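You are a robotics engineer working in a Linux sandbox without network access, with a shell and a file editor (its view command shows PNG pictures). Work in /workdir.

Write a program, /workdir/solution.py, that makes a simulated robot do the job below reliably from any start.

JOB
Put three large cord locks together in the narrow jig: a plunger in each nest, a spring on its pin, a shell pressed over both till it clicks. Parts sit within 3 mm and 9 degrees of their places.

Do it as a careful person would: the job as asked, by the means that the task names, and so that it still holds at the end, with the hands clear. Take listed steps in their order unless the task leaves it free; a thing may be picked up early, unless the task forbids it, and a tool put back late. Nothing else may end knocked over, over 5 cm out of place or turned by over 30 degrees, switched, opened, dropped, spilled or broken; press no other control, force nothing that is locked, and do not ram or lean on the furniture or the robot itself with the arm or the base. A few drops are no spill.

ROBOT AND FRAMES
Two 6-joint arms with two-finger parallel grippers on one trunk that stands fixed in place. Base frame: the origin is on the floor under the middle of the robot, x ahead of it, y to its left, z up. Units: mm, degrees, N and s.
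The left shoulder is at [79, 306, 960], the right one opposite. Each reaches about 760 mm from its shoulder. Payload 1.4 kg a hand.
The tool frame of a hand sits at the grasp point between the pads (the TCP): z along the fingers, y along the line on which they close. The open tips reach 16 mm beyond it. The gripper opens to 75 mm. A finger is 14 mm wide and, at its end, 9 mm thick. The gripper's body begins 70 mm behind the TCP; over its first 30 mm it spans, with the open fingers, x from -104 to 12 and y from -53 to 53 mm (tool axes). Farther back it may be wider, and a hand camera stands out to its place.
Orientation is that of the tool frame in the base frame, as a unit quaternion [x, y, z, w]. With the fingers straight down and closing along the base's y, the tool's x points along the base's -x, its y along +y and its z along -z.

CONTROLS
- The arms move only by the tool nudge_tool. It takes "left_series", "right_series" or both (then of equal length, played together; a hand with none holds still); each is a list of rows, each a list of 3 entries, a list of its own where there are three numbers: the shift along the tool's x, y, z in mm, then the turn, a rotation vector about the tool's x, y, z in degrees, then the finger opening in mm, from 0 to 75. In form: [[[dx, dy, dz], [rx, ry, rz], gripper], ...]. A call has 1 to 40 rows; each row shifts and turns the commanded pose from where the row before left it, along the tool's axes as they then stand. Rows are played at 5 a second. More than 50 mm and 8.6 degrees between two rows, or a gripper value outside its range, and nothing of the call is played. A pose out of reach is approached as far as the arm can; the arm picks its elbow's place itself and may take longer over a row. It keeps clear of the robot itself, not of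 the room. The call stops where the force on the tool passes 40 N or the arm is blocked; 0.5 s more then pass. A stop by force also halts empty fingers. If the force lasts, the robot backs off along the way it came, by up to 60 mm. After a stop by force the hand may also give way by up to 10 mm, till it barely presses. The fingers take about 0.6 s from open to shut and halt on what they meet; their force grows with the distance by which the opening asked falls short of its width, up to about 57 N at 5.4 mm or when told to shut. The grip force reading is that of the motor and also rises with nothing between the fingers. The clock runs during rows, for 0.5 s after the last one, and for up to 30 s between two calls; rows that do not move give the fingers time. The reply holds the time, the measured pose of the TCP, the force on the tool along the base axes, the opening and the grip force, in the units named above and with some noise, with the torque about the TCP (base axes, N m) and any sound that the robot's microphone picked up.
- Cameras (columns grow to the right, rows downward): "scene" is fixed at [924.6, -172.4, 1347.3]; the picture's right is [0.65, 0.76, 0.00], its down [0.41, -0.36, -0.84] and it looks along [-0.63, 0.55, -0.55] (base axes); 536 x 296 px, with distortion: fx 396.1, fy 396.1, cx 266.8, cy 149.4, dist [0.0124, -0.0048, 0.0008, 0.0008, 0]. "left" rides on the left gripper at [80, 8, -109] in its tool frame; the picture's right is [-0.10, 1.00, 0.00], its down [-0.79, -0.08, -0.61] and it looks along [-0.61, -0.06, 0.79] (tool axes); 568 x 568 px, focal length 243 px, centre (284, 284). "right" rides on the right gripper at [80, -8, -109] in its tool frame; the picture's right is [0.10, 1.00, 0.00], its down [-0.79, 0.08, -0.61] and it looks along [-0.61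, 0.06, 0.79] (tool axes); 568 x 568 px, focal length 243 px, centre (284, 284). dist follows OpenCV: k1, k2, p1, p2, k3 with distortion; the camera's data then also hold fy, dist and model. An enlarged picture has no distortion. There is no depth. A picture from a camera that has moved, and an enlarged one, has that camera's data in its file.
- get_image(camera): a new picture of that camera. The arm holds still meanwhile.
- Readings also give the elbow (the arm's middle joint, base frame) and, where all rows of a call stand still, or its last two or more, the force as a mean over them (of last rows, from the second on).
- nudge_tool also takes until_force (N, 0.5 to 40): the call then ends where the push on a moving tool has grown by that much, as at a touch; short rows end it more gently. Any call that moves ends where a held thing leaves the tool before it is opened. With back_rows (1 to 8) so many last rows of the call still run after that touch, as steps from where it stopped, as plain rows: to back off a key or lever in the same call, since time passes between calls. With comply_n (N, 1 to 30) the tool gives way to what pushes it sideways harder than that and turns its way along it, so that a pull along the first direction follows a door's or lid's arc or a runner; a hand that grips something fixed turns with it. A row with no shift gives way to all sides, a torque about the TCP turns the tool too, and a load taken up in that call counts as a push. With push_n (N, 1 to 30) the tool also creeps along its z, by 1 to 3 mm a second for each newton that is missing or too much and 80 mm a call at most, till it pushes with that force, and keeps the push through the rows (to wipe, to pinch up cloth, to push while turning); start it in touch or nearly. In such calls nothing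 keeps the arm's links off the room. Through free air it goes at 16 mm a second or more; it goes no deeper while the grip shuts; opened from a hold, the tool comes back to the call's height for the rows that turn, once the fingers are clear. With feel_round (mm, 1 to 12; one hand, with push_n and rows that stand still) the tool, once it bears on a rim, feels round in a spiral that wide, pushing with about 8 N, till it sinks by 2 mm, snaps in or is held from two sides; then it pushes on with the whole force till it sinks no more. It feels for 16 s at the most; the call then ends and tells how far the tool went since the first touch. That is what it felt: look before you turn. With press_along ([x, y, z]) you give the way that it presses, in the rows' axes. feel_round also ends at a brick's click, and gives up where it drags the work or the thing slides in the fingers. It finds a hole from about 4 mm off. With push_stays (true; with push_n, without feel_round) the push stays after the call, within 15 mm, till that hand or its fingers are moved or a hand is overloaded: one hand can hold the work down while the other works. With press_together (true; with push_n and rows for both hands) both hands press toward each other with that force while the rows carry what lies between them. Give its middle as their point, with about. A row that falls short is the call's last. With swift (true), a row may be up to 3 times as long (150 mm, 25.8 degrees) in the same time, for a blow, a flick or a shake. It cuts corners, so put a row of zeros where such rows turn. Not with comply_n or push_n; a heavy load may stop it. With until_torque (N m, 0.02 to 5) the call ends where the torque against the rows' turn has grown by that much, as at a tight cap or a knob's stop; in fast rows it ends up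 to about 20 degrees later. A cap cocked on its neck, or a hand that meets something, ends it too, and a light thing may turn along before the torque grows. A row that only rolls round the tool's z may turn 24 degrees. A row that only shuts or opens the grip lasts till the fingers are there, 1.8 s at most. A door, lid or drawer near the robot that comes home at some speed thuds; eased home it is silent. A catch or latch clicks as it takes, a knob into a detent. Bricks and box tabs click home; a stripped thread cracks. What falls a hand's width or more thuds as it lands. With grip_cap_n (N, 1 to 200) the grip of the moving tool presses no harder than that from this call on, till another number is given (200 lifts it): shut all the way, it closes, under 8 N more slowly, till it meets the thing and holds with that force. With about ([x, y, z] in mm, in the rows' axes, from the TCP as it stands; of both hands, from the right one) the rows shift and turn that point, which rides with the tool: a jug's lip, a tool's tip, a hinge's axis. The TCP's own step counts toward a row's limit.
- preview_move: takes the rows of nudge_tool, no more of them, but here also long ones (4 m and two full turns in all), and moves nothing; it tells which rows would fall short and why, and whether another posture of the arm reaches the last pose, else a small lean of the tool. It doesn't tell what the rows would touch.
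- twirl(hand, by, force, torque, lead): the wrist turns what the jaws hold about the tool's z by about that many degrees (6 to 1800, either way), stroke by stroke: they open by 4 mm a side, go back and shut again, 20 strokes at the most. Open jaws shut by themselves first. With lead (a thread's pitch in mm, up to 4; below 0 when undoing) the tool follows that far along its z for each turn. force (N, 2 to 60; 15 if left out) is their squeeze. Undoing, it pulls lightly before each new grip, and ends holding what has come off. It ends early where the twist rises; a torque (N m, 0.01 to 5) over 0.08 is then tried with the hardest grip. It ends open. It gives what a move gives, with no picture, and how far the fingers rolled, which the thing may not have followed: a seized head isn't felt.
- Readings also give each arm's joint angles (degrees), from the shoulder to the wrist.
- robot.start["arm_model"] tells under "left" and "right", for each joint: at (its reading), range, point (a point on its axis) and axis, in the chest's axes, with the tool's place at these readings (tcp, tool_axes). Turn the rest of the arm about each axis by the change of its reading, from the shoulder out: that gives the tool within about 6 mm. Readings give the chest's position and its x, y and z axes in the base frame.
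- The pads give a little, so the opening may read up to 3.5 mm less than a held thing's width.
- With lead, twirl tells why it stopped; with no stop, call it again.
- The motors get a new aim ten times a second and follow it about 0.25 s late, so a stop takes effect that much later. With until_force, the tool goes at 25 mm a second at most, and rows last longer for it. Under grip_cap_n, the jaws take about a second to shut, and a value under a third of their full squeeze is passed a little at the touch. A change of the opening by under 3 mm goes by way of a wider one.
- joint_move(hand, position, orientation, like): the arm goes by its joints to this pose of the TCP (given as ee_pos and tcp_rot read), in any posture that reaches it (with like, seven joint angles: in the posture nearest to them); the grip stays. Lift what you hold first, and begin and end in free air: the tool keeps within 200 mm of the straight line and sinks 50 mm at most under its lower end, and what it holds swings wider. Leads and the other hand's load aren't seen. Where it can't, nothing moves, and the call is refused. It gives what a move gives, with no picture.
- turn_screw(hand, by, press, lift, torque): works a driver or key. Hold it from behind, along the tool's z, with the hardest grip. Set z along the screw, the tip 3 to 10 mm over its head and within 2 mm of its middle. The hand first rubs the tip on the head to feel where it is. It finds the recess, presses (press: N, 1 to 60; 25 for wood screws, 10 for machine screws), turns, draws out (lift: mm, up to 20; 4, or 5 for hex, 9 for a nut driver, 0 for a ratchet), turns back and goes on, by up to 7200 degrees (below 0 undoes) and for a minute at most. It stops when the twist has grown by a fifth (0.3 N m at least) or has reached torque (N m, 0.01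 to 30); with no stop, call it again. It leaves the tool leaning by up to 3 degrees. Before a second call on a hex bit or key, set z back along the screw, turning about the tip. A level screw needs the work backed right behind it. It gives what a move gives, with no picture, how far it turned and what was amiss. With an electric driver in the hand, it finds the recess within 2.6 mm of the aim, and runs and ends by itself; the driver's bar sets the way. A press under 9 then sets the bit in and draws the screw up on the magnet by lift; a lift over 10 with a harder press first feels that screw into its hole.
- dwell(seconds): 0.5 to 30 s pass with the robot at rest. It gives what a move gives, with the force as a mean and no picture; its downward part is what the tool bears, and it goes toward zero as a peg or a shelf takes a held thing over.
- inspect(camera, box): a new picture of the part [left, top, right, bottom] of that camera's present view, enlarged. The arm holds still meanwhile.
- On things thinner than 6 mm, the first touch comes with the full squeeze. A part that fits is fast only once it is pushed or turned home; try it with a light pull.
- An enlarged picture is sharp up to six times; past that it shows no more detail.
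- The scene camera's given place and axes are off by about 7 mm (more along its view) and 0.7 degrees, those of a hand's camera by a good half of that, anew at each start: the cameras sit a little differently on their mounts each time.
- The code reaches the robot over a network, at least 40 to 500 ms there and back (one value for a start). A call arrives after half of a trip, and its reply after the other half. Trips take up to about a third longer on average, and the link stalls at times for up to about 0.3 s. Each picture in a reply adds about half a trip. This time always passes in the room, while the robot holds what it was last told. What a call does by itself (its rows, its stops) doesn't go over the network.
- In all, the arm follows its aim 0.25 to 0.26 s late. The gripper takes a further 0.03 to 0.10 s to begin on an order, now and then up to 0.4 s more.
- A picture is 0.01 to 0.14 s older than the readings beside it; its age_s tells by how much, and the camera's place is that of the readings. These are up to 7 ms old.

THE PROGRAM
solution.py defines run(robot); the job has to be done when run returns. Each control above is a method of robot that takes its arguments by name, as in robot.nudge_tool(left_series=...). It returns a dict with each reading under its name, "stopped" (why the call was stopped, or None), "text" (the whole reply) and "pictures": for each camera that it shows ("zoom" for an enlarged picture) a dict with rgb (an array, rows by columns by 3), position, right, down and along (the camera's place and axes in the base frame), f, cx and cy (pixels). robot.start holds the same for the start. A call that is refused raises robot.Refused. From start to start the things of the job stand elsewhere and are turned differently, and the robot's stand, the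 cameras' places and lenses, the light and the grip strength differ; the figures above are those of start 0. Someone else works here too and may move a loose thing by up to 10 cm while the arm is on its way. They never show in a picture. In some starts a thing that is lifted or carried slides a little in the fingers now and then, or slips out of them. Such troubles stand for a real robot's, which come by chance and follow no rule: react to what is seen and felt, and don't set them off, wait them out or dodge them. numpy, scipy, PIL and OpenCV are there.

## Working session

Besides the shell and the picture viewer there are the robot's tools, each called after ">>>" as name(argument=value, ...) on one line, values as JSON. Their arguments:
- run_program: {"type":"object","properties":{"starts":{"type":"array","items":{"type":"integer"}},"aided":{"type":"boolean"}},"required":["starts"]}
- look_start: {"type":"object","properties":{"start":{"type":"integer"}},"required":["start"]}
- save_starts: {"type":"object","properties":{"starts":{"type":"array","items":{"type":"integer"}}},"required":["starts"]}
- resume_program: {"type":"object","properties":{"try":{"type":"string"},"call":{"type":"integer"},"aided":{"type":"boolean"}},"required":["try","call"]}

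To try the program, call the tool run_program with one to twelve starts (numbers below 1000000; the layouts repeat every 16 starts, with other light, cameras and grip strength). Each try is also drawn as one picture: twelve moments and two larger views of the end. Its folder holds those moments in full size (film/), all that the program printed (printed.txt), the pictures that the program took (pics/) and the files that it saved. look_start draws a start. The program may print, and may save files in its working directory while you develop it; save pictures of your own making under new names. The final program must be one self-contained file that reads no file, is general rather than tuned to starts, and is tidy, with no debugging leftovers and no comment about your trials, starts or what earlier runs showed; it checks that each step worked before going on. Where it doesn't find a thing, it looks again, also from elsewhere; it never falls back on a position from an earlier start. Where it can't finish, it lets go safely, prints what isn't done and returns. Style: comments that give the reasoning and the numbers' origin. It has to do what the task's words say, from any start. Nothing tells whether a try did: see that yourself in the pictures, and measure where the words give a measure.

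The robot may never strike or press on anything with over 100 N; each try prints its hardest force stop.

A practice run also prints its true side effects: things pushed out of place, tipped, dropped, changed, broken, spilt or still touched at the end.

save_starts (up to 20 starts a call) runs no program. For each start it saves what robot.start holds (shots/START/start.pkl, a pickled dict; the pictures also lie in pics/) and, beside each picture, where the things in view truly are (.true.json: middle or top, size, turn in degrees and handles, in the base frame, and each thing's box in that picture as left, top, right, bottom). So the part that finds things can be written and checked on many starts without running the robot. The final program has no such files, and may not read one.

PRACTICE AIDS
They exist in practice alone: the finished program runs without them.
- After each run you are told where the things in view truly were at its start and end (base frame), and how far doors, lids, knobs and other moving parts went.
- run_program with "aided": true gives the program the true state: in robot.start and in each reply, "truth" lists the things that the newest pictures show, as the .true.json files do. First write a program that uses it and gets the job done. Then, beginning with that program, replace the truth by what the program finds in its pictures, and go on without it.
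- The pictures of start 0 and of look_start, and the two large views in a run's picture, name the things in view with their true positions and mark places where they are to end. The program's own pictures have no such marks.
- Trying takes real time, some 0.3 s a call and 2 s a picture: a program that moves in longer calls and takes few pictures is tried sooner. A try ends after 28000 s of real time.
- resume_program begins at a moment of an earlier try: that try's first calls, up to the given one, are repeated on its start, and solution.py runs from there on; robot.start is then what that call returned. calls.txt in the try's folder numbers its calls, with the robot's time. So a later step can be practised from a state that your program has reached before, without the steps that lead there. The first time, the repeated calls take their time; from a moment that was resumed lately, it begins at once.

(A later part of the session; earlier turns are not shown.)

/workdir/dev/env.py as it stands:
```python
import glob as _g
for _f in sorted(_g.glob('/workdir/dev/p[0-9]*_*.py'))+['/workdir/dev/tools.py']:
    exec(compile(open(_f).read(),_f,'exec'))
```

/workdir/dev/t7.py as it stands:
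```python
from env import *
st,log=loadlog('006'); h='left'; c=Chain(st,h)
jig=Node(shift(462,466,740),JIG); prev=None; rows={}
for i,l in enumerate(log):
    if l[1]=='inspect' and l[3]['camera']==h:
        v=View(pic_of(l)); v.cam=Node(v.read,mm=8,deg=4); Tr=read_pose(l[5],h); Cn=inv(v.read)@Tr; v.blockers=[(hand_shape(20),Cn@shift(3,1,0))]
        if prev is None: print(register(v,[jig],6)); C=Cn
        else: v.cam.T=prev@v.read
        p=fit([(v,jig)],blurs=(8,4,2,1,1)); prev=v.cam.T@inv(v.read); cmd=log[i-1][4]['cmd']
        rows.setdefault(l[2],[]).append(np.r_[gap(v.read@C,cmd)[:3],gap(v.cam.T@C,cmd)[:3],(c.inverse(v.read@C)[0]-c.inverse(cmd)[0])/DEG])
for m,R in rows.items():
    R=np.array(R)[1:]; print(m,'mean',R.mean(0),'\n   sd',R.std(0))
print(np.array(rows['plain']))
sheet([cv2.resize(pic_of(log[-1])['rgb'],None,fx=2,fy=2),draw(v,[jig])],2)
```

```bash
cd /workdir/dev; python3 t7.py
```

```text
0.9277434776016346
plain mean [-1.59  0.6   0.61  0.24  0.12  5.57 -0.01 -0.24  0.25  0.11  0.32 -0.1 ] 
   sd [1.08 0.49 1.2  1.16 0.79 1.5  0.04 0.23 0.24 0.21 0.03 0.08]
dither mean [ 0.81  0.65 -0.06  2.53  0.26  4.61 -0.04  0.1  -0.15 -0.09  0.01  0.03] 
   sd [0.8  0.7  0.61 0.88 0.93 0.81 0.08 0.13 0.17 0.12 0.06 0.08]
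same mean [ 2.21  1.72  1.28  4.36  0.59  6.35  0.02 -0.11  0.   -0.58  0.45  0.34] 
   sd [1.07 0.64 1.22 1.24 0.67 1.58 0.09 0.15 0.33 0.2  0.15 0.15]
slow mean [ 1.52  1.19  1.01  3.64 -0.05  6.02  0.04 -0.28  0.37 -0.79  0.42  0.31] 
   sd [0.6  0.47 0.79 0.65 0.53 1.   0.05 0.07 0.22 0.22 0.12 0.2 ]
[[-2.64 -0.85  2.37 -0.72 -2.2   7.6   0.12 -0.56  0.39  0.48  0.39  0.04]
 [-3.35  0.2   1.78 -1.56 -0.07  6.98 -0.04 -0.64  0.69  0.21  0.29 -0.2 ]
 [-2.87  0.02  1.43 -1.12 -0.3   6.61  0.   -0.53  0.58  0.19  0.31 -0.16]
 [-0.97  0.04  1.44  1.22 -1.24  6.6   0.08 -0.14 -0.15  0.51  0.38  0.04]
 [-1.73  0.18  1.81  0.45 -1.09  7.21  0.03 -0.35  0.15  0.39  0.36  0.01]
 [-2.55  0.62  0.25 -0.85  0.65  5.4  -0.06 -0.3   0.44  0.11  0.29 -0.16]
 [-1.88  0.88 -0.66 -0.13  0.17  4.33 -0.06 -0.07  0.25  0.05  0.31 -0.1 ]
 [-0.93  0.94  0.05  0.85  0.07  4.73 -0.02 -0.13  0.22 -0.08  0.33 -0.05]
 [ 0.44  1.63  2.11  2.47  0.8   7.24 -0.05 -0.33  0.16 -0.23  0.32 -0.05]
 [-0.68  0.96 -1.44  1.05  1.14  2.91 -0.02  0.17  0.01 -0.04  0.29 -0.13]
 [-1.36  0.55 -0.68  0.01  1.11  3.69 -0.01 -0.03  0.18  0.03  0.27 -0.17]]
```

View /workdir/pics/m.png

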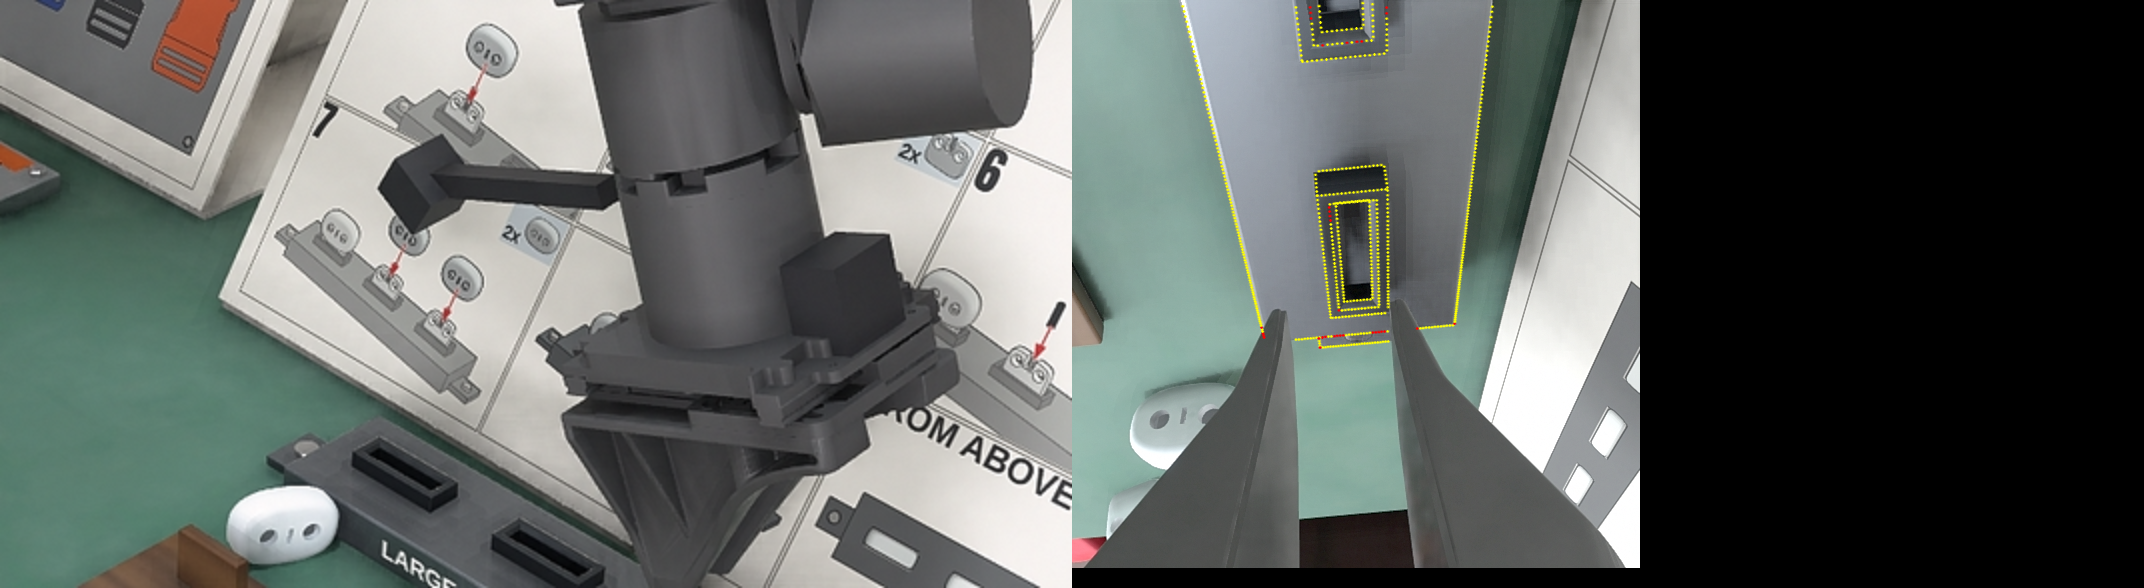

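```bash
cd /workdir; ls; ls dev runs; cat dev/p1_geom.py dev/p2_shape.py dev/p3_models.py
```

```text
dev
pics
runs
shots
solution.py
start0
dev:
c1.pkl
c2.pkl
c4.pkl
c5.pkl
c7.pkl
cal1.py
cal2.py
cal3.py
cal4.py
cal5.py
cal6.py
cal7.py
e1.py
e2.py
e3.py
env.py
jigs.pkl
lib0.py
mont.py
p1_geom.py
p2_shape.py
p3_models.py
p4_fit.py
p5_kin.py
p6_find.py
t1.py
t2.py
t3.py
t4.py
t5.py
t6.py
t7.py
tools.py
x_bot.py
x_bot_down.py

runs:
002_start0
003_start16
004_start0
005_start6
006_start0
import cv2
import numpy as np
from scipy.optimize import least_squares
from scipy.spatial import ConvexHull
from scipy.spatial.transform import Rotation

# ----------------------------------------------------------------------------
# Geometry. Poses are 4 x 4 matrices, lengths mm, angles radians unless named deg.
# ----------------------------------------------------------------------------
X, Y, Z = np.eye(3)
DEG = np.pi / 180


def norm(v):
    return float(np.linalg.norm(v))


def unit(v):
    v = np.asarray(v, float)
    return v / np.maximum(np.linalg.norm(v, axis=-1, keepdims=True), 1e-12)


def rot(v):
    """Rotation matrix of a rotation vector."""
    return cv2.Rodrigues(np.array(v, float))[0]


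def rotvec(R):
    return Rotation.from_matrix(R).as_rotvec()


def pose(R=None, p=(0, 0, 0)):
    T = np.eye(4)
    if R is not None:
        T[:3, :3] = R
    T[:3, 3] = p
    return T


def shift(*p):
    return pose(None, p[0] if len(p) == 1 else p)


def inv(T):
    return pose(T[:3, :3].T, -T[:3, :3].T @ T[:3, 3])


def apply(T, points):
    return np.asarray(points, float) @ T[:3, :3].T + T[:3, 3]


def nudged(T, d):
    """T shifted by d[:3] and turned about its own origin by d[3:], in the outer axes."""
    return pose(rot(d[3:]) @ T[:3, :3], T[:3, 3] + d[:3])


def gap(A, B):
    """The d for which nudged(B, d) is A."""
    return np.r_[A[:3, 3] - B[:3, 3], rotvec(A[:3, :3] @ B[:3, :3].T)]


def skew(v):
    return np.array([[0, -v[2], v[1]], [v[2], 0, -v[0]], [-v[1], v[0], 0.0]])


def angle(a, b):
    return float(np.arccos(np.clip(unit(a) @ unit(b), -1, 1)))


def swing(a, b):
    """The least rotation that takes direction a to direction b."""
    return rot(unit(np.cross(a, b)) * angle(a, b))


def heading(v):
    return float(np.arctan2(v[1], v[0]))


def box(x, y, z):
    """Corners of a box; each side is a (low, high) pair or a half width."""
    sides = [s if np.ndim(s) else (-s, s) for s in (x, y, z)]
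    return np.array([[a, b, c] for a in sides[0] for b in sides[1] for c in sides[2]], float)


class Shape:
    """What a thing looks like: its edges, and the convex solids that can hide edges."""

    def __init__(self):
        self.edges = np.zeros((0, 4, 3))      # two ends and the normals of the two faces
        self.sharp = np.zeros(0, bool)        # seen also where both faces look at the camera
        self.bright = np.zeros(0, bool)       # as an outline, brighter than what is behind it
        self.owner = np.zeros(0, int)         # the solid that cannot hide this edge
        self.solids = []
        self.cuts = []                        # boxes cut out of the first solid's edges
        self.corners = np.zeros((0, 3))

    def _add(self, edges, sharp, bright, owner):
        n = len(edges)
        self.edges = np.concatenate([self.edges, edges])
        self.sharp = np.r_[self.sharp, np.broadcast_to(sharp, n)]
        self.bright = np.r_[self.bright, np.full(n, bright)]
        self.owner = np.r_[self.owner, np.full(n, owner)]

    def solid(self, points, edges=True, hides=True, crease=50, bright=False):
        points = np.asarray(points, float)
        hull = ConvexHull(points)
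        self.corners = np.r_[self.corners, points[hull.vertices]]
        if hides:
            self.solids.append(np.unique(hull.equations.round(5), axis=0))
        if edges:
            face, side = np.nonzero(hull.neighbors > np.arange(len(hull.neighbors))[:, None])
            n0, n1 = hull.equations[face, :3], hull.equations[hull.neighbors[face, side], :3]
            ends = [points[hull.simplices[face, (side + k) % 3]] for k in (1, 2)]
            cos = (n0 * n1).sum(1)
            real = cos < 0.99999
            self._add(np.stack([*ends, n0, n1], 1)[real], cos[real] < np.cos(crease * DEG),
                      bright, len(self.solids) - 1 if hides else -1)
        return self

    def line(self, points, facing, owner=-1):
        """A sharp edge along a polyline, seen from the side that `facing` points to."""
        p = np.asarray(points, float)
        n = np.broadcast_to(unit(facing), p[1:].shape)
        self._add(np.stack([p[:-1], p[1:], n, n], 1), True, False, owner)
        return self

    def hides(self, points, eye, margin=-0.15, owner=None):
        """Which points lie behind or inside a solid (grown by margin), seen from eye."""
        hidden = np.zeros(len(points), bool)
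        for k, planes in enumerate(self.solids):
            at_point = points @ planes[:, :3].T + planes[:, 3] - margin
            at_eye = planes[:, :3] @ eye + planes[:, 3] - margin
            with np.errstate(divide='ignore', invalid='ignore'):
                t = at_point / (at_point - at_eye)
            enter = np.where(at_point > 0, np.where(at_eye > 0, 2, t), 0).max(1)
            leave = np.where((at_point <= 0) & (at_eye > 0), t, 1).min(1)
            hidden |= (enter < leave) & (True if owner is None else owner != k)
        return hidden

    def samples(self, eye, step):
        """Points on the edges seen from eye, with directions and outward normals (or zeros)."""
        a, b, n0, n1 = self.edges.transpose(1, 0, 2)
        sight = unit(eye - (a + b) / 2)
        f0, f1 = (n0 * sight).sum(1), (n1 * sight).sum(1)
        outline = f0 * f1 < 0
        # A crease next to a face that is seen nearly edge-on cannot be told from the outline.
        seen = outline | (self.sharp & (np.minimum(f0, f1) > 0.12))
        a, d = a[seen], (b - a)[seen]
        ends = np.cumsum(np.linalg.norm(np.cross(d, sight[seen]), axis=1))
        at = np.arange(step / 2, ends[-1] if len(ends) else 0, step)
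        i = np.searchsorted(ends, at)
        starts = np.r_[0, ends][i]
        points = a[i] + d[i] * ((at - starts) / (ends[i] - starts))[:, None]
        out = ((n0 + n1) * (outline & self.bright)[:, None])[seen][i]
        owner = self.owner[seen][i]
        keep = ~self.hides(points, eye, owner=owner)
        for low, high in self.cuts:
            keep &= ~((points > low) & (points < high)).all(1)
        return points[keep], unit(d[i])[keep], out[keep]


# ----------------------------------------------------------------------------
# The things. All sizes were measured from enlarged pictures.
# A part's frame: origin in its middle, x along its length, z up as it sits in the jig.
# The jig's and the board's: origin on the table, x along the length.
# ----------------------------------------------------------------------------
NEST_PITCH, NEST_FLOOR, NEST_RIM = 68.5, 16.8, 24.1
BOARD_TOP = 9.0
PLUNGER_HALF = np.array([15.33, 3.12, 11.4])
SHELL_HALF = np.array([20.83, 6.48, 14.04])
SPRING_HALF = np.array([2.6, 2.6, 8.4])
NOTCH_FLOOR, PIN_TIP = 3.34, 12.95
FINGER_TIP = 16.0


def rectangle(a, b, z, x=0.0):
    return [[x - a, -b, z], [x + a, -b, z], [x + a, b, z], [x - a, b, z], [x - a, -b, z]]


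def oval(a, b, power, y, count=40):
    t = (np.arange(count) + 0.5) * 2 * np.pi / count
    r = (np.abs(np.cos(t)) ** power + np.abs(np.sin(t)) ** power) ** (-1 / power)
    return np.c_[a * r * np.cos(t), np.full(count, y), b * r * np.sin(t)]


def hole(x, y, z, radius):
    t = np.linspace(0, 2 * np.pi, 17)
    return np.c_[x + radius * np.cos(t), np.full(17, y), z + radius * np.sin(t)]


def disc(radius, z, count=12, x=0.0, y=0.0):
    t = np.arange(count) * 2 * np.pi / count
    return np.c_[x + radius * np.cos(t), y + radius * np.sin(t), np.full(count, z)]


def jig_shape(detail=True):
    shape = Shape().solid(box(105.1, 26.0, (0, NEST_FLOOR)))
    # The foot of the bar lies in its own soft shadow, which would pull the fit outward.
    shape.cuts = [([-106, -27, -1], [106, 27, 0.5])]
    for side in (-1, 1):
        shape.solid(box((side * 105.1, side * 127.4), 12, (0, 3.6)))
    for x in NEST_PITCH * np.arange(-1, 2):
        shape.solid(box((x - 19.65, x + 19.65), 7.18, (NEST_FLOOR, NEST_RIM)), hides=not detail)
        if detail:
            shape.line(rectangle(17.1, 4.94, NEST_RIM, x), Z).line(rectangle(15.8, 3.5, 22.5, x), Z)
            for side in (-1, 1):
                for (a, b), (c, d) in ((((-19.65, 19.65), (3.5, 7.18)), ((-19.65, 19.65), (4.94, 7.18))),
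                                       (((15.8, 19.65), (-7.18, 7.18)), ((17.1, 19.65), (-7.18, 7.18)))):
                    shape.solid(np.r_[box(a, b, (NEST_FLOOR, 22.5)), box(c, d, (NEST_FLOOR, NEST_RIM))]
                                * [side, side, 1] + [x, 0, 0], edges=False)
    return shape


# The board's holders as boxes: for shells, springs and plungers.
BOARD_HOLDERS = [((x - a, x + a), (y - b, y + b), (BOARD_TOP, top)) for x in (-75.4, 0, 75.4)
                 for a, y, b, top in ((14.4, 46.5, 3.0, 30.5), (1.2, 2.0, 1.2, 16.5), (18.6, -43.5, 5.7, 14.9))]


def board_shape():
    shape = Shape().solid(box(110, 64, (0.8, BOARD_TOP)))
    for k, holder in enumerate(BOARD_HOLDERS):
        if k % 3 != 1:
            shape.solid(box(*holder))
    return shape


def plunger_shape():
    a, h, b = PLUNGER_HALF
    notch = 3.36
    shape = Shape().solid(np.concatenate([oval(a - inset, b - inset, 5.2, side * y, 48) for side in (-1, 1)
                                          for y, inset in ((h, 0.58), (h - 0.58, 0))]),
                          crease=180, bright=True, hides=False)
    shape.cuts = [([-notch + 0.1, -5, 10], [notch - 0.1, -1.6, 12]), ([-notch + 0.1, 1.6, 10], [notch - 0.1, 5, 12])]
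    shape.solid(box(a - 2, h - 0.1, (2 - b, NOTCH_FLOOR)), edges=False)
    for side in (-1, 1):
        shape.solid(np.r_[box((side * notch, side * 10), h - 0.1, (2 - b, b - 0.4)),
                          box((side * notch, side * (a - 1)), h - 0.1, (4 - b, b - 4))], edges=False)
        y = side * h
        shape.line(hole(-8.71, y, 4.24, 3.83), side * Y).line(hole(8.71, y, 4.24, 3.83), side * Y)
        shape.line([[-notch, y, b - 0.5], [-notch, y, NOTCH_FLOOR], [notch, y, NOTCH_FLOOR],
                    [notch, y, b - 0.5]], side * Y)
        shape.line([[side * notch, 0.5 - h, b], [side * notch, h - 0.5, b]], Z)
    return shape.solid(np.r_[disc(1.37, NOTCH_FLOOR), disc(1.37, 10.9), disc(0.58, PIN_TIP)], crease=180)


def shell_shape():
    a, h, b = SHELL_HALF
    rings = ((h, 2.94), (5.44, 0.94), (3.48, 0))
    shape = Shape().solid(np.concatenate([oval(a - inset, b - inset, 2.63, side * y)
                                          for side in (-1, 1) for y, inset in rings]), crease=180, bright=True)
    for side in (-1, 1):
        y = side * h
        shape.line(hole(-8.73, y, 0, 3.68), side * Y, 0).line(hole(8.73, y, 0, 3.68), side * Y, 0)
        shape.line([[-0.9, y, -3.55], [0.9, y, -3.55], [0.9, y, 2.6], [-0.9, y, 2.6], [-0.9, y, -3.55]],
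                   side * Y, 0)
    return shape


def finger_shape(width):
    """Both fingers in the tool frame: cross-sections at three heights."""
    shape = Shape()
    cuts = ((FINGER_TIP, -5.6, 5.5, 0, 2.76), (-11.3, -28, 5.6, -0.1, 7.7), (-50, -63.5, 5.7, 1.9, 24))
    for side in (-1, 1):
        s = [box((back, front), side * (width / 2 + np.array([inner, outer])), (z, z))
             for z, back, front, inner, outer in cuts]
        shape.solid(np.r_[s[0], s[1]], crease=180).solid(np.r_[s[1], s[2]], crease=180)
    shape.cuts = [([-200, -200, -200], [200, 200, -25]), ([-200, -200, -11.6], [200, 200, -11])]
    return shape


def hand_shape(width):
    """The fingers with the gripper's body behind them, for what they hide."""
    shape = finger_shape(width)
    for side in (-1, 1):
        shape.solid(box((-70, 8), side * (width / 2 + np.array([0, 27])), (-75, -49)), edges=False)
    return shape.solid(box((-104, 12), 56, (-110, -62)), edges=False).solid(
        box((-80, -8), 36, (-260, -100)), edges=False)


JIG, JIG_PLAIN, BOARD = jig_shape(), jig_shape(False), board_shape()
PLUNGER, SHELL = plunger_shape(), shell_shape()
```

```bash
cd /workdir; cat dev/p4_fit.py dev/p5_kin.py
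```

```text
# ----------------------------------------------------------------------------
# Pictures, and the fit of shapes to the edges in them.
# ----------------------------------------------------------------------------
class Node:
    """A pose to be found: a prior pose and its information matrix (None: it is given)."""

    def __init__(self, T, shape=None, mm=None, deg=None, info=None):
        self.T, self.prior, self.shape, self.info = T.copy(), T.copy(), shape, info
        if mm is not None:
            self.info = np.diag(1 / np.r_[np.broadcast_to(mm, 3), np.broadcast_to(deg, 3) * DEG] ** 2)
        self.cov = np.zeros((6, 6))


class View:
    """One picture. `cam` is the Node of the camera's pose (x right, y down, z along)."""

    def __init__(self, picture, cam=None, blockers=()):
        self.rgb = picture['rgb']
        self.f, self.c = picture['f'], np.array([picture['cx'], picture['cy']]) - 0.5
        self.k1 = picture['dist'][0] if 'dist' in picture else 0.0
        self.size = np.array(self.rgb.shape[1::-1])
        axes = np.c_[picture['right'], picture['down'], picture['along']]
        self.read = pose(Rotation.from_matrix(axes).as_matrix(), picture['position'])
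        self.cam = cam or Node(self.read)
        self.blockers = list(blockers)        # (shape, pose in the camera's frame): own fingers
        self.fields = {}
        # The square root evens out the grain and brings up the edges of the dark jig.
        self.tone = cv2.GaussianBlur(np.sqrt(self.rgb.astype(np.float32) * 255 + 800), (0, 0), 0.7)

    def project(self, points):
        p = apply(inv(self.cam.T), points)
        xy = p[..., :2] / np.maximum(p[..., 2:], 1.0)
        return xy * (1 + self.k1 * (xy ** 2).sum(-1, keepdims=True)) * self.f + self.c

    def rays(self, pixels):
        xy = (np.asarray(pixels, float) - self.c) / self.f
        xy = xy / (1 + self.k1 * (xy ** 2).sum(-1, keepdims=True))
        return unit(np.concatenate([xy, np.ones_like(xy[..., :1])], -1)) @ self.cam.T[:3, :3].T

    def on_level(self, pixels, z):
        eye, d = self.cam.T[:3, 3], self.rays(pixels)
        return eye + d * ((z - eye[2]) / np.minimum(d[..., 2:], -0.02))

    def scale(self, point):
        """Pixels per mm at a point."""
        return self.f / max(apply(inv(self.cam.T), point)[2], 30.0)

    def inside(self, pixels, border=2):
        return ((pixels > border) & (pixels < self.size - 1 - border)).all(-1)

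    def sample(self, image, pixels):
        p = pixels.astype(np.float32)
        return cv2.remap(image, p[..., 0], p[..., 1], cv2.INTER_LINEAR, borderMode=cv2.BORDER_REPLICATE)

    def edge_field(self, blur):
        """Edge direction (angle doubled, so that both senses agree) times a levelled strength."""
        if blur not in self.fields:
            gx, gy = (cv2.Sobel(self.tone, cv2.CV_32F, *k) / 5.3 for k in ((1, 0), (0, 1)))
            power = (gx * gx + gy * gy).mean(2)
            field = np.dstack([(gx * gx - gy * gy).mean(2), 2 * (gx * gy).mean(2)])
            self.fields[blur] = cv2.GaussianBlur(field / (power + 7.0 ** 2)[..., None], (0, 0), blur)
        return self.fields[blur]

    def match(self, points, directions, blur):
        """How well edge points (guess, point, 3) with their directions lie on the picture's edges."""
        uv = self.project(points)
        t = unit(self.project(points + directions) - uv)
        field = self.sample(self.edge_field(blur), uv)
        score = field[..., 0] * (t[..., 1] ** 2 - t[..., 0] ** 2) - field[..., 1] * 2 * t[..., 0] * t[..., 1]
        return (score * self.inside(uv)).mean(-1)

    def blocked(self, points, others=(), margin=0.3):
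        hidden = np.zeros(len(points), bool)
        things = [(o.shape, o.T, -0.15) for o in others]
        for shape, T, m in things + [(s, self.cam.T @ T, margin) for s, T in self.blockers]:
            back = inv(T)
            hidden |= shape.hides(apply(back, points), apply(back, self.cam.T[:3, 3]), m)
        return hidden


class Probe:
    """The picture's edge strength across each visible edge point of a body in a view."""

    def __init__(self, view, body, others, reach, step=5.0):
        self.view, self.body = view, body
        eye = view.cam.T[:3, 3]
        step = max(step / view.scale(body.T[:3, 3]), 0.25)
        p, d, out = body.shape.samples(apply(inv(body.T), eye), step)
        p, d, out = apply(body.T, p), d @ body.T[:3, :3].T, out @ body.T[:3, :3].T
        keep = view.inside(view.project(p)) & ((p - eye) @ view.cam.T[:3, 2] > 20)
        self.whole = int(keep.sum())
        keep[keep] = ~view.blocked(p[keep], [o for o in others if o is not body])
        p, d, out = p[keep], d[keep], out[keep]
        self.n, self.points, self.directions = len(p), p, d
        if self.n < 3:
            self.n = 0
            return
        self.uv = view.project(p)
        along = unit(view.project(p + 0.1 * d) - self.uv)
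        self.across = along[:, ::-1] * [1, -1]
        # How the point moves across its edge, in pixels, per mm that it moves in space.
        pull = np.stack([((view.project(p + 0.01 * e) - self.uv) * self.across).sum(1) * 100
                         for e in (X, Y, Z)], 1)
        self.by_body = np.c_[pull, np.cross(p - body.T[:3, 3], pull)]
        self.by_cam = -np.c_[pull, np.cross(p - eye, pull)]
        self.offsets = np.arange(-reach, reach + 0.1, 0.5 if reach < 8 else 1.0)
        grid = self.uv[:, None] + self.across[:, None] * self.offsets[None, :, None]
        slope = sum(view.sample(view.tone, grid + s * 0.75 * self.across[:, None] + t * along[:, None]) * s
                    for s in (-1, 1) for t in (-1.5, 0, 1.5)) / 3
        strength = np.linalg.norm(slope, axis=2) / np.sqrt(3)
        side = np.sign(((np.cross(d, unit(p - eye)) * out).sum(1))
                       * (np.cross(d, unit(p - eye)) * pull).sum(1))
        strength[slope.sum(2) * side[:, None] > 0] *= 0.35
        # Only ridges count, each at its own sub-pixel place.
        left, mid, right = strength[:, :-2], strength[:, 1:-1], strength[:, 2:]
        ridge = (mid >= left) & (mid > right)
        fine = 0.5 * (left - right) / np.minimum(left - 2 * mid + right, -1e-6)
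        self.places = self.offsets[1:-1] + np.clip(fine, -0.5, 0.5) * (self.offsets[1] - self.offsets[0])
        # Grain gives slopes of 1 to 2 levels; from about 8 on an edge is certain.
        self.weights = np.where(ridge, mid ** 3 / (mid ** 3 + 6.0 ** 3) * (1 + mid / 60), 0.0)

    def pull(self, moved, blur):
        """Per point: where the edge is expected, given the points have moved so, and how surely."""
        w = self.weights * np.exp(-0.5 * ((self.places - moved[:, None]) / blur) ** 2)
        total = w.sum(1)
        return (w * self.places).sum(1) / (total + 1e-9), total / (total + 0.25)

    def support(self, blur=1.0):
        """The share of the points that lie on an edge of the picture."""
        return float(np.minimum(self.pull(np.zeros(self.n), blur)[1] * 1.25, 1).mean()) if self.n else 0.0


def fit(pairs, others=(), blurs=(8, 4, 2, 1), step=5.0):
    """Move the free nodes till the shapes lie on the pictures' edges. pairs: (view, body).

    Each round probes the pictures anew and pulls every edge point toward the ridges within
    about `blur` pixels. Returns the last probes, taken at the result.
    """
    bodies = list({id(b): b for b in [b for _, b in pairs] + list(others)}.values())
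    nodes = list({id(n): n for v, b in pairs for n in (v.cam, b) if n.info is not None}.values())
    slot = {id(n): slice(6 * k, 6 * k + 6) for k, n in enumerate(nodes)}
    size = 6 * len(nodes)
    for blur in blurs if nodes else ():
        probes = [p for p in (Probe(v, b, bodies, 2.5 * blur + 2, step) for v, b in pairs) if p.n]
        H0, g0, rows = np.zeros((size, size)), np.zeros(size), []
        for n in nodes:
            H0[slot[id(n)], slot[id(n)]] = n.info
            g0[slot[id(n)]] = n.info @ gap(n.prior, n.T)
        for p in probes:
            rows.append(np.zeros((p.n, size)))
            for n, part in ((p.body, p.by_body), (p.view.cam, p.by_cam)):
                if n.info is not None:
                    rows[-1][:, slot[id(n)]] = part
        d, H = np.zeros(size), H0
        for _ in range(8):
            H, g = H0.copy(), g0.copy()
            for p, J in zip(probes, rows):
                target, sure = p.pull(J @ d, blur)
                # Neighbouring points share their errors: each counts as good to 2 pixels only.
                JW = J.T * (sure / max(2.0, blur) ** 2)
                H += JW @ J
                g += JW @ target
            d = np.linalg.solve(H, g)
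        cov = np.linalg.inv(H)
        for n in nodes:
            n.T, n.cov = nudged(n.T, d[slot[id(n)]]), cov[slot[id(n)], slot[id(n)]]
    return [Probe(v, b, bodies, 4, step) for v, b in pairs]


def peaks(guesses, scores, apart, count):
    """Indices of the best guesses that differ from each other by more than `apart`."""
    chosen, open_ = [], np.ones(len(scores), bool)
    while len(chosen) < count and open_.any():
        k = int(np.where(open_, scores, -np.inf).argmax())
        chosen.append(k)
        open_ &= (np.abs(guesses - guesses[k]) > apart).any(1)
    return chosen


def grid(*axes):
    return np.stack(np.meshgrid(*axes, indexing='ij'), -1).reshape(-1, len(axes))


def mean_support(probes):
    return sum(p.support() * p.n for p in probes) / max(sum(p.n for p in probes), 1)


def register(view, bodies, wide_deg, others=(), tries=3):
    """Find the camera's pose from bodies of known pose, if it may be off by so many degrees."""
    start = view.cam.T.copy()
    probes = [Probe(view, b, [*bodies, *others], 2, 8.0) for b in bodies]
    if sum(p.n for p in probes) < 20:
        return 0.0
    points, directions = (np.concatenate([getattr(p, k) for p in probes]) for k in ('points', 'directions'))
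    pick = np.linspace(0, len(points) - 1, 200).astype(int)
    step = max(3.0 / view.f, wide_deg * DEG / 14)
    pans = np.arange(-wide_deg * DEG, wide_deg * DEG + step / 2, step)
    sight = unit(points.mean(0) - start[:3, 3])
    side = unit(np.cross(sight, start[:3, 0]))
    turns = grid(pans, pans, np.linspace(-1, 1, 7) * wide_deg * DEG) @ [side, np.cross(sight, side), sight]
    R = Rotation.from_rotvec(turns).as_matrix()
    scores = view.match((points[pick] - start[:3, 3]) @ R + start[:3, 3], directions[pick] @ R,
                        round(step * view.f * 0.8))
    results = []
    for k in peaks(turns, scores, 2.5 * step, tries):
        view.cam.T = nudged(start, np.r_[0, 0, 0, turns[k]])
        support = mean_support(fit([(view, b) for b in bodies], others, (6, 4, 2, 1), 7.0))
        results.append((support, k, view.cam.T, view.cam.cov))
    support, _, view.cam.T, view.cam.cov = max(results, key=lambda r: r[0])
    return support


# ----------------------------------------------------------------------------
# Arm kinematics.
# ----------------------------------------------------------------------------
JOINTS = [0, 1, 3, 4, 5, 6]                   # the third of the seven readings is no joint


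def read_pose(reply, hand):
    return pose(Rotation.from_quat(reply[hand + '_tcp_rot']).as_matrix(), reply[hand + '_ee_pos'])


def screw(axis, point, by):
    R = rot(axis * by)
    return pose(R, point - R @ point)


class Chain:
    """An arm: base turn, three parallel pitch joints, then two wrist joints whose axes meet."""

    def __init__(self, start, hand):
        model = start['arm_model'][hand]
        chest = pose(Rotation.from_matrix(np.array(start['chest axes']).T).as_matrix(),
                     start['chest position'])
        at = np.array(model['at'])[JOINTS] * DEG
        axes = unit(np.array(model['axis'])[JOINTS]) @ chest[:3, :3].T
        points = apply(chest, np.array(model['point'])[JOINTS])
        self.limits = np.array(model['range'])[JOINTS] * DEG
        # Undo the readings to get the axes at zero.
        undo = np.eye(4)
        self.axes, self.points = np.zeros((6, 3)), np.zeros((6, 3))
        for k in range(6):
            self.axes[k], self.points[k] = undo[:3, :3] @ axes[k], apply(undo, points[k])
            undo = screw(self.axes[k], self.points[k], -at[k]) @ undo
        tool = pose(Rotation.from_matrix(np.array(model['tool_axes']).T).as_matrix(), model['tcp'])
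        self.tool = undo @ chest @ tool
        # The wrist's centre, and the arm's plane at zero with (out, up) as its coordinates.
        self.wrist = self.points[4] + self.axes[4] * ((self.points[5] - self.points[4]) @ self.axes[4])
        self.out = unit(np.cross(self.axes[1], Z))
        self.flat = [complex((p - self.points[0]) @ self.out, p[2])
                     for p in (*self.points[1:4], self.wrist)]

    def links(self, q):
        frames = [np.eye(4)]
        for k in range(6):
            frames.append(frames[-1] @ screw(self.axes[k], self.points[k], q[k]))
        return frames

    def forward(self, q):
        return self.links(q)[6] @ self.tool

    def jacobian(self, q):
        """The tool's shift and turn (base axes) per radian of each joint."""
        frames = self.links(q)
        tcp = (frames[6] @ self.tool)[:3, 3]
        axes = np.array([F[:3, :3] @ a for F, a in zip(frames, self.axes)])
        points = np.array([apply(F, p) for F, p in zip(frames, self.points)])
        return np.c_[np.cross(axes, tcp - points), axes].T

    def skeleton(self, q):
        """Shoulder, elbow, forearm's end, wrist centre and TCP."""
        F = self.links(q)
        return np.array([apply(F[k], self.points[k]) for k in (1, 2, 3)]
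                        + [apply(F[6], self.wrist), (F[6] @ self.tool)[:3, 3]])

    def inverse(self, T):
        """Joint angles (elbow up) for tool poses (..., 4, 4), and their least distance from a limit.

        That distance is negative out of reach.
        """
        D = np.asarray(T) @ inv(self.tool)
        wrist = D[..., :3, :3] @ self.wrist + D[..., :3, 3]
        dx, dy = wrist[..., 0] - self.points[0, 0], wrist[..., 1] - self.points[0, 1]
        turn = np.angle((dx + 1j * dy) * np.exp(-1j * heading(self.out)))
        c, s = np.cos(turn)[..., None], np.sin(turn)[..., None]
        out = c * self.out + s * np.cross(Z, self.out)
        side = np.cross(Z, out)
        roll_axis = D[..., :3, :3] @ self.axes[5]
        # At zero the roll axis lies along the pitch axis: the fifth angle is the one between them.
        start = self.axes[5] @ self.axes[1]
        q5 = np.arccos(np.clip((roll_axis * side).sum(-1) * np.sign(start), -1, 1))
        bend_axis = unit(np.cross(side * np.sign(start), roll_axis))
        bend0 = complex(self.axes[4] @ self.out, self.axes[4, 2])
        pitch = -np.angle(((bend_axis * out).sum(-1) + 1j * bend_axis[..., 2]) / bend0)
        turned = D[..., :3, :3] @ self.axes[4]
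        q6 = np.arctan2((np.cross(bend_axis, turned) * roll_axis).sum(-1), (bend_axis * turned).sum(-1))
        shoulder, elbow, fore, centre = self.flat
        span = np.hypot(dx, dy) + 1j * wrist[..., 2] - (centre - fore) * np.exp(-1j * pitch) - shoulder
        a, b, d = abs(elbow - shoulder), abs(fore - elbow), np.abs(span)
        cos_bend = (d * d - a * a - b * b) / (2 * a * b)
        bend = np.arccos(np.clip(cos_bend, -1, 1))
        upper = np.angle(span) + np.arctan2(b * np.sin(bend), a + b * np.cos(bend))
        q2 = np.angle(elbow - shoulder) - upper
        q3 = np.angle(fore - elbow) - (upper - bend) - q2
        q = np.stack([turn * np.sign(self.axes[0, 2]), q2, q3, pitch - q2 - q3, q5, q6], -1)
        q = (q + np.pi) % (2 * np.pi) - np.pi
        room = np.minimum(q - self.limits[:, 0], self.limits[:, 1] - q).min(-1)
        return q, np.where(cos_bend > 1, (a + b - d) / a - 0.04, room)
```

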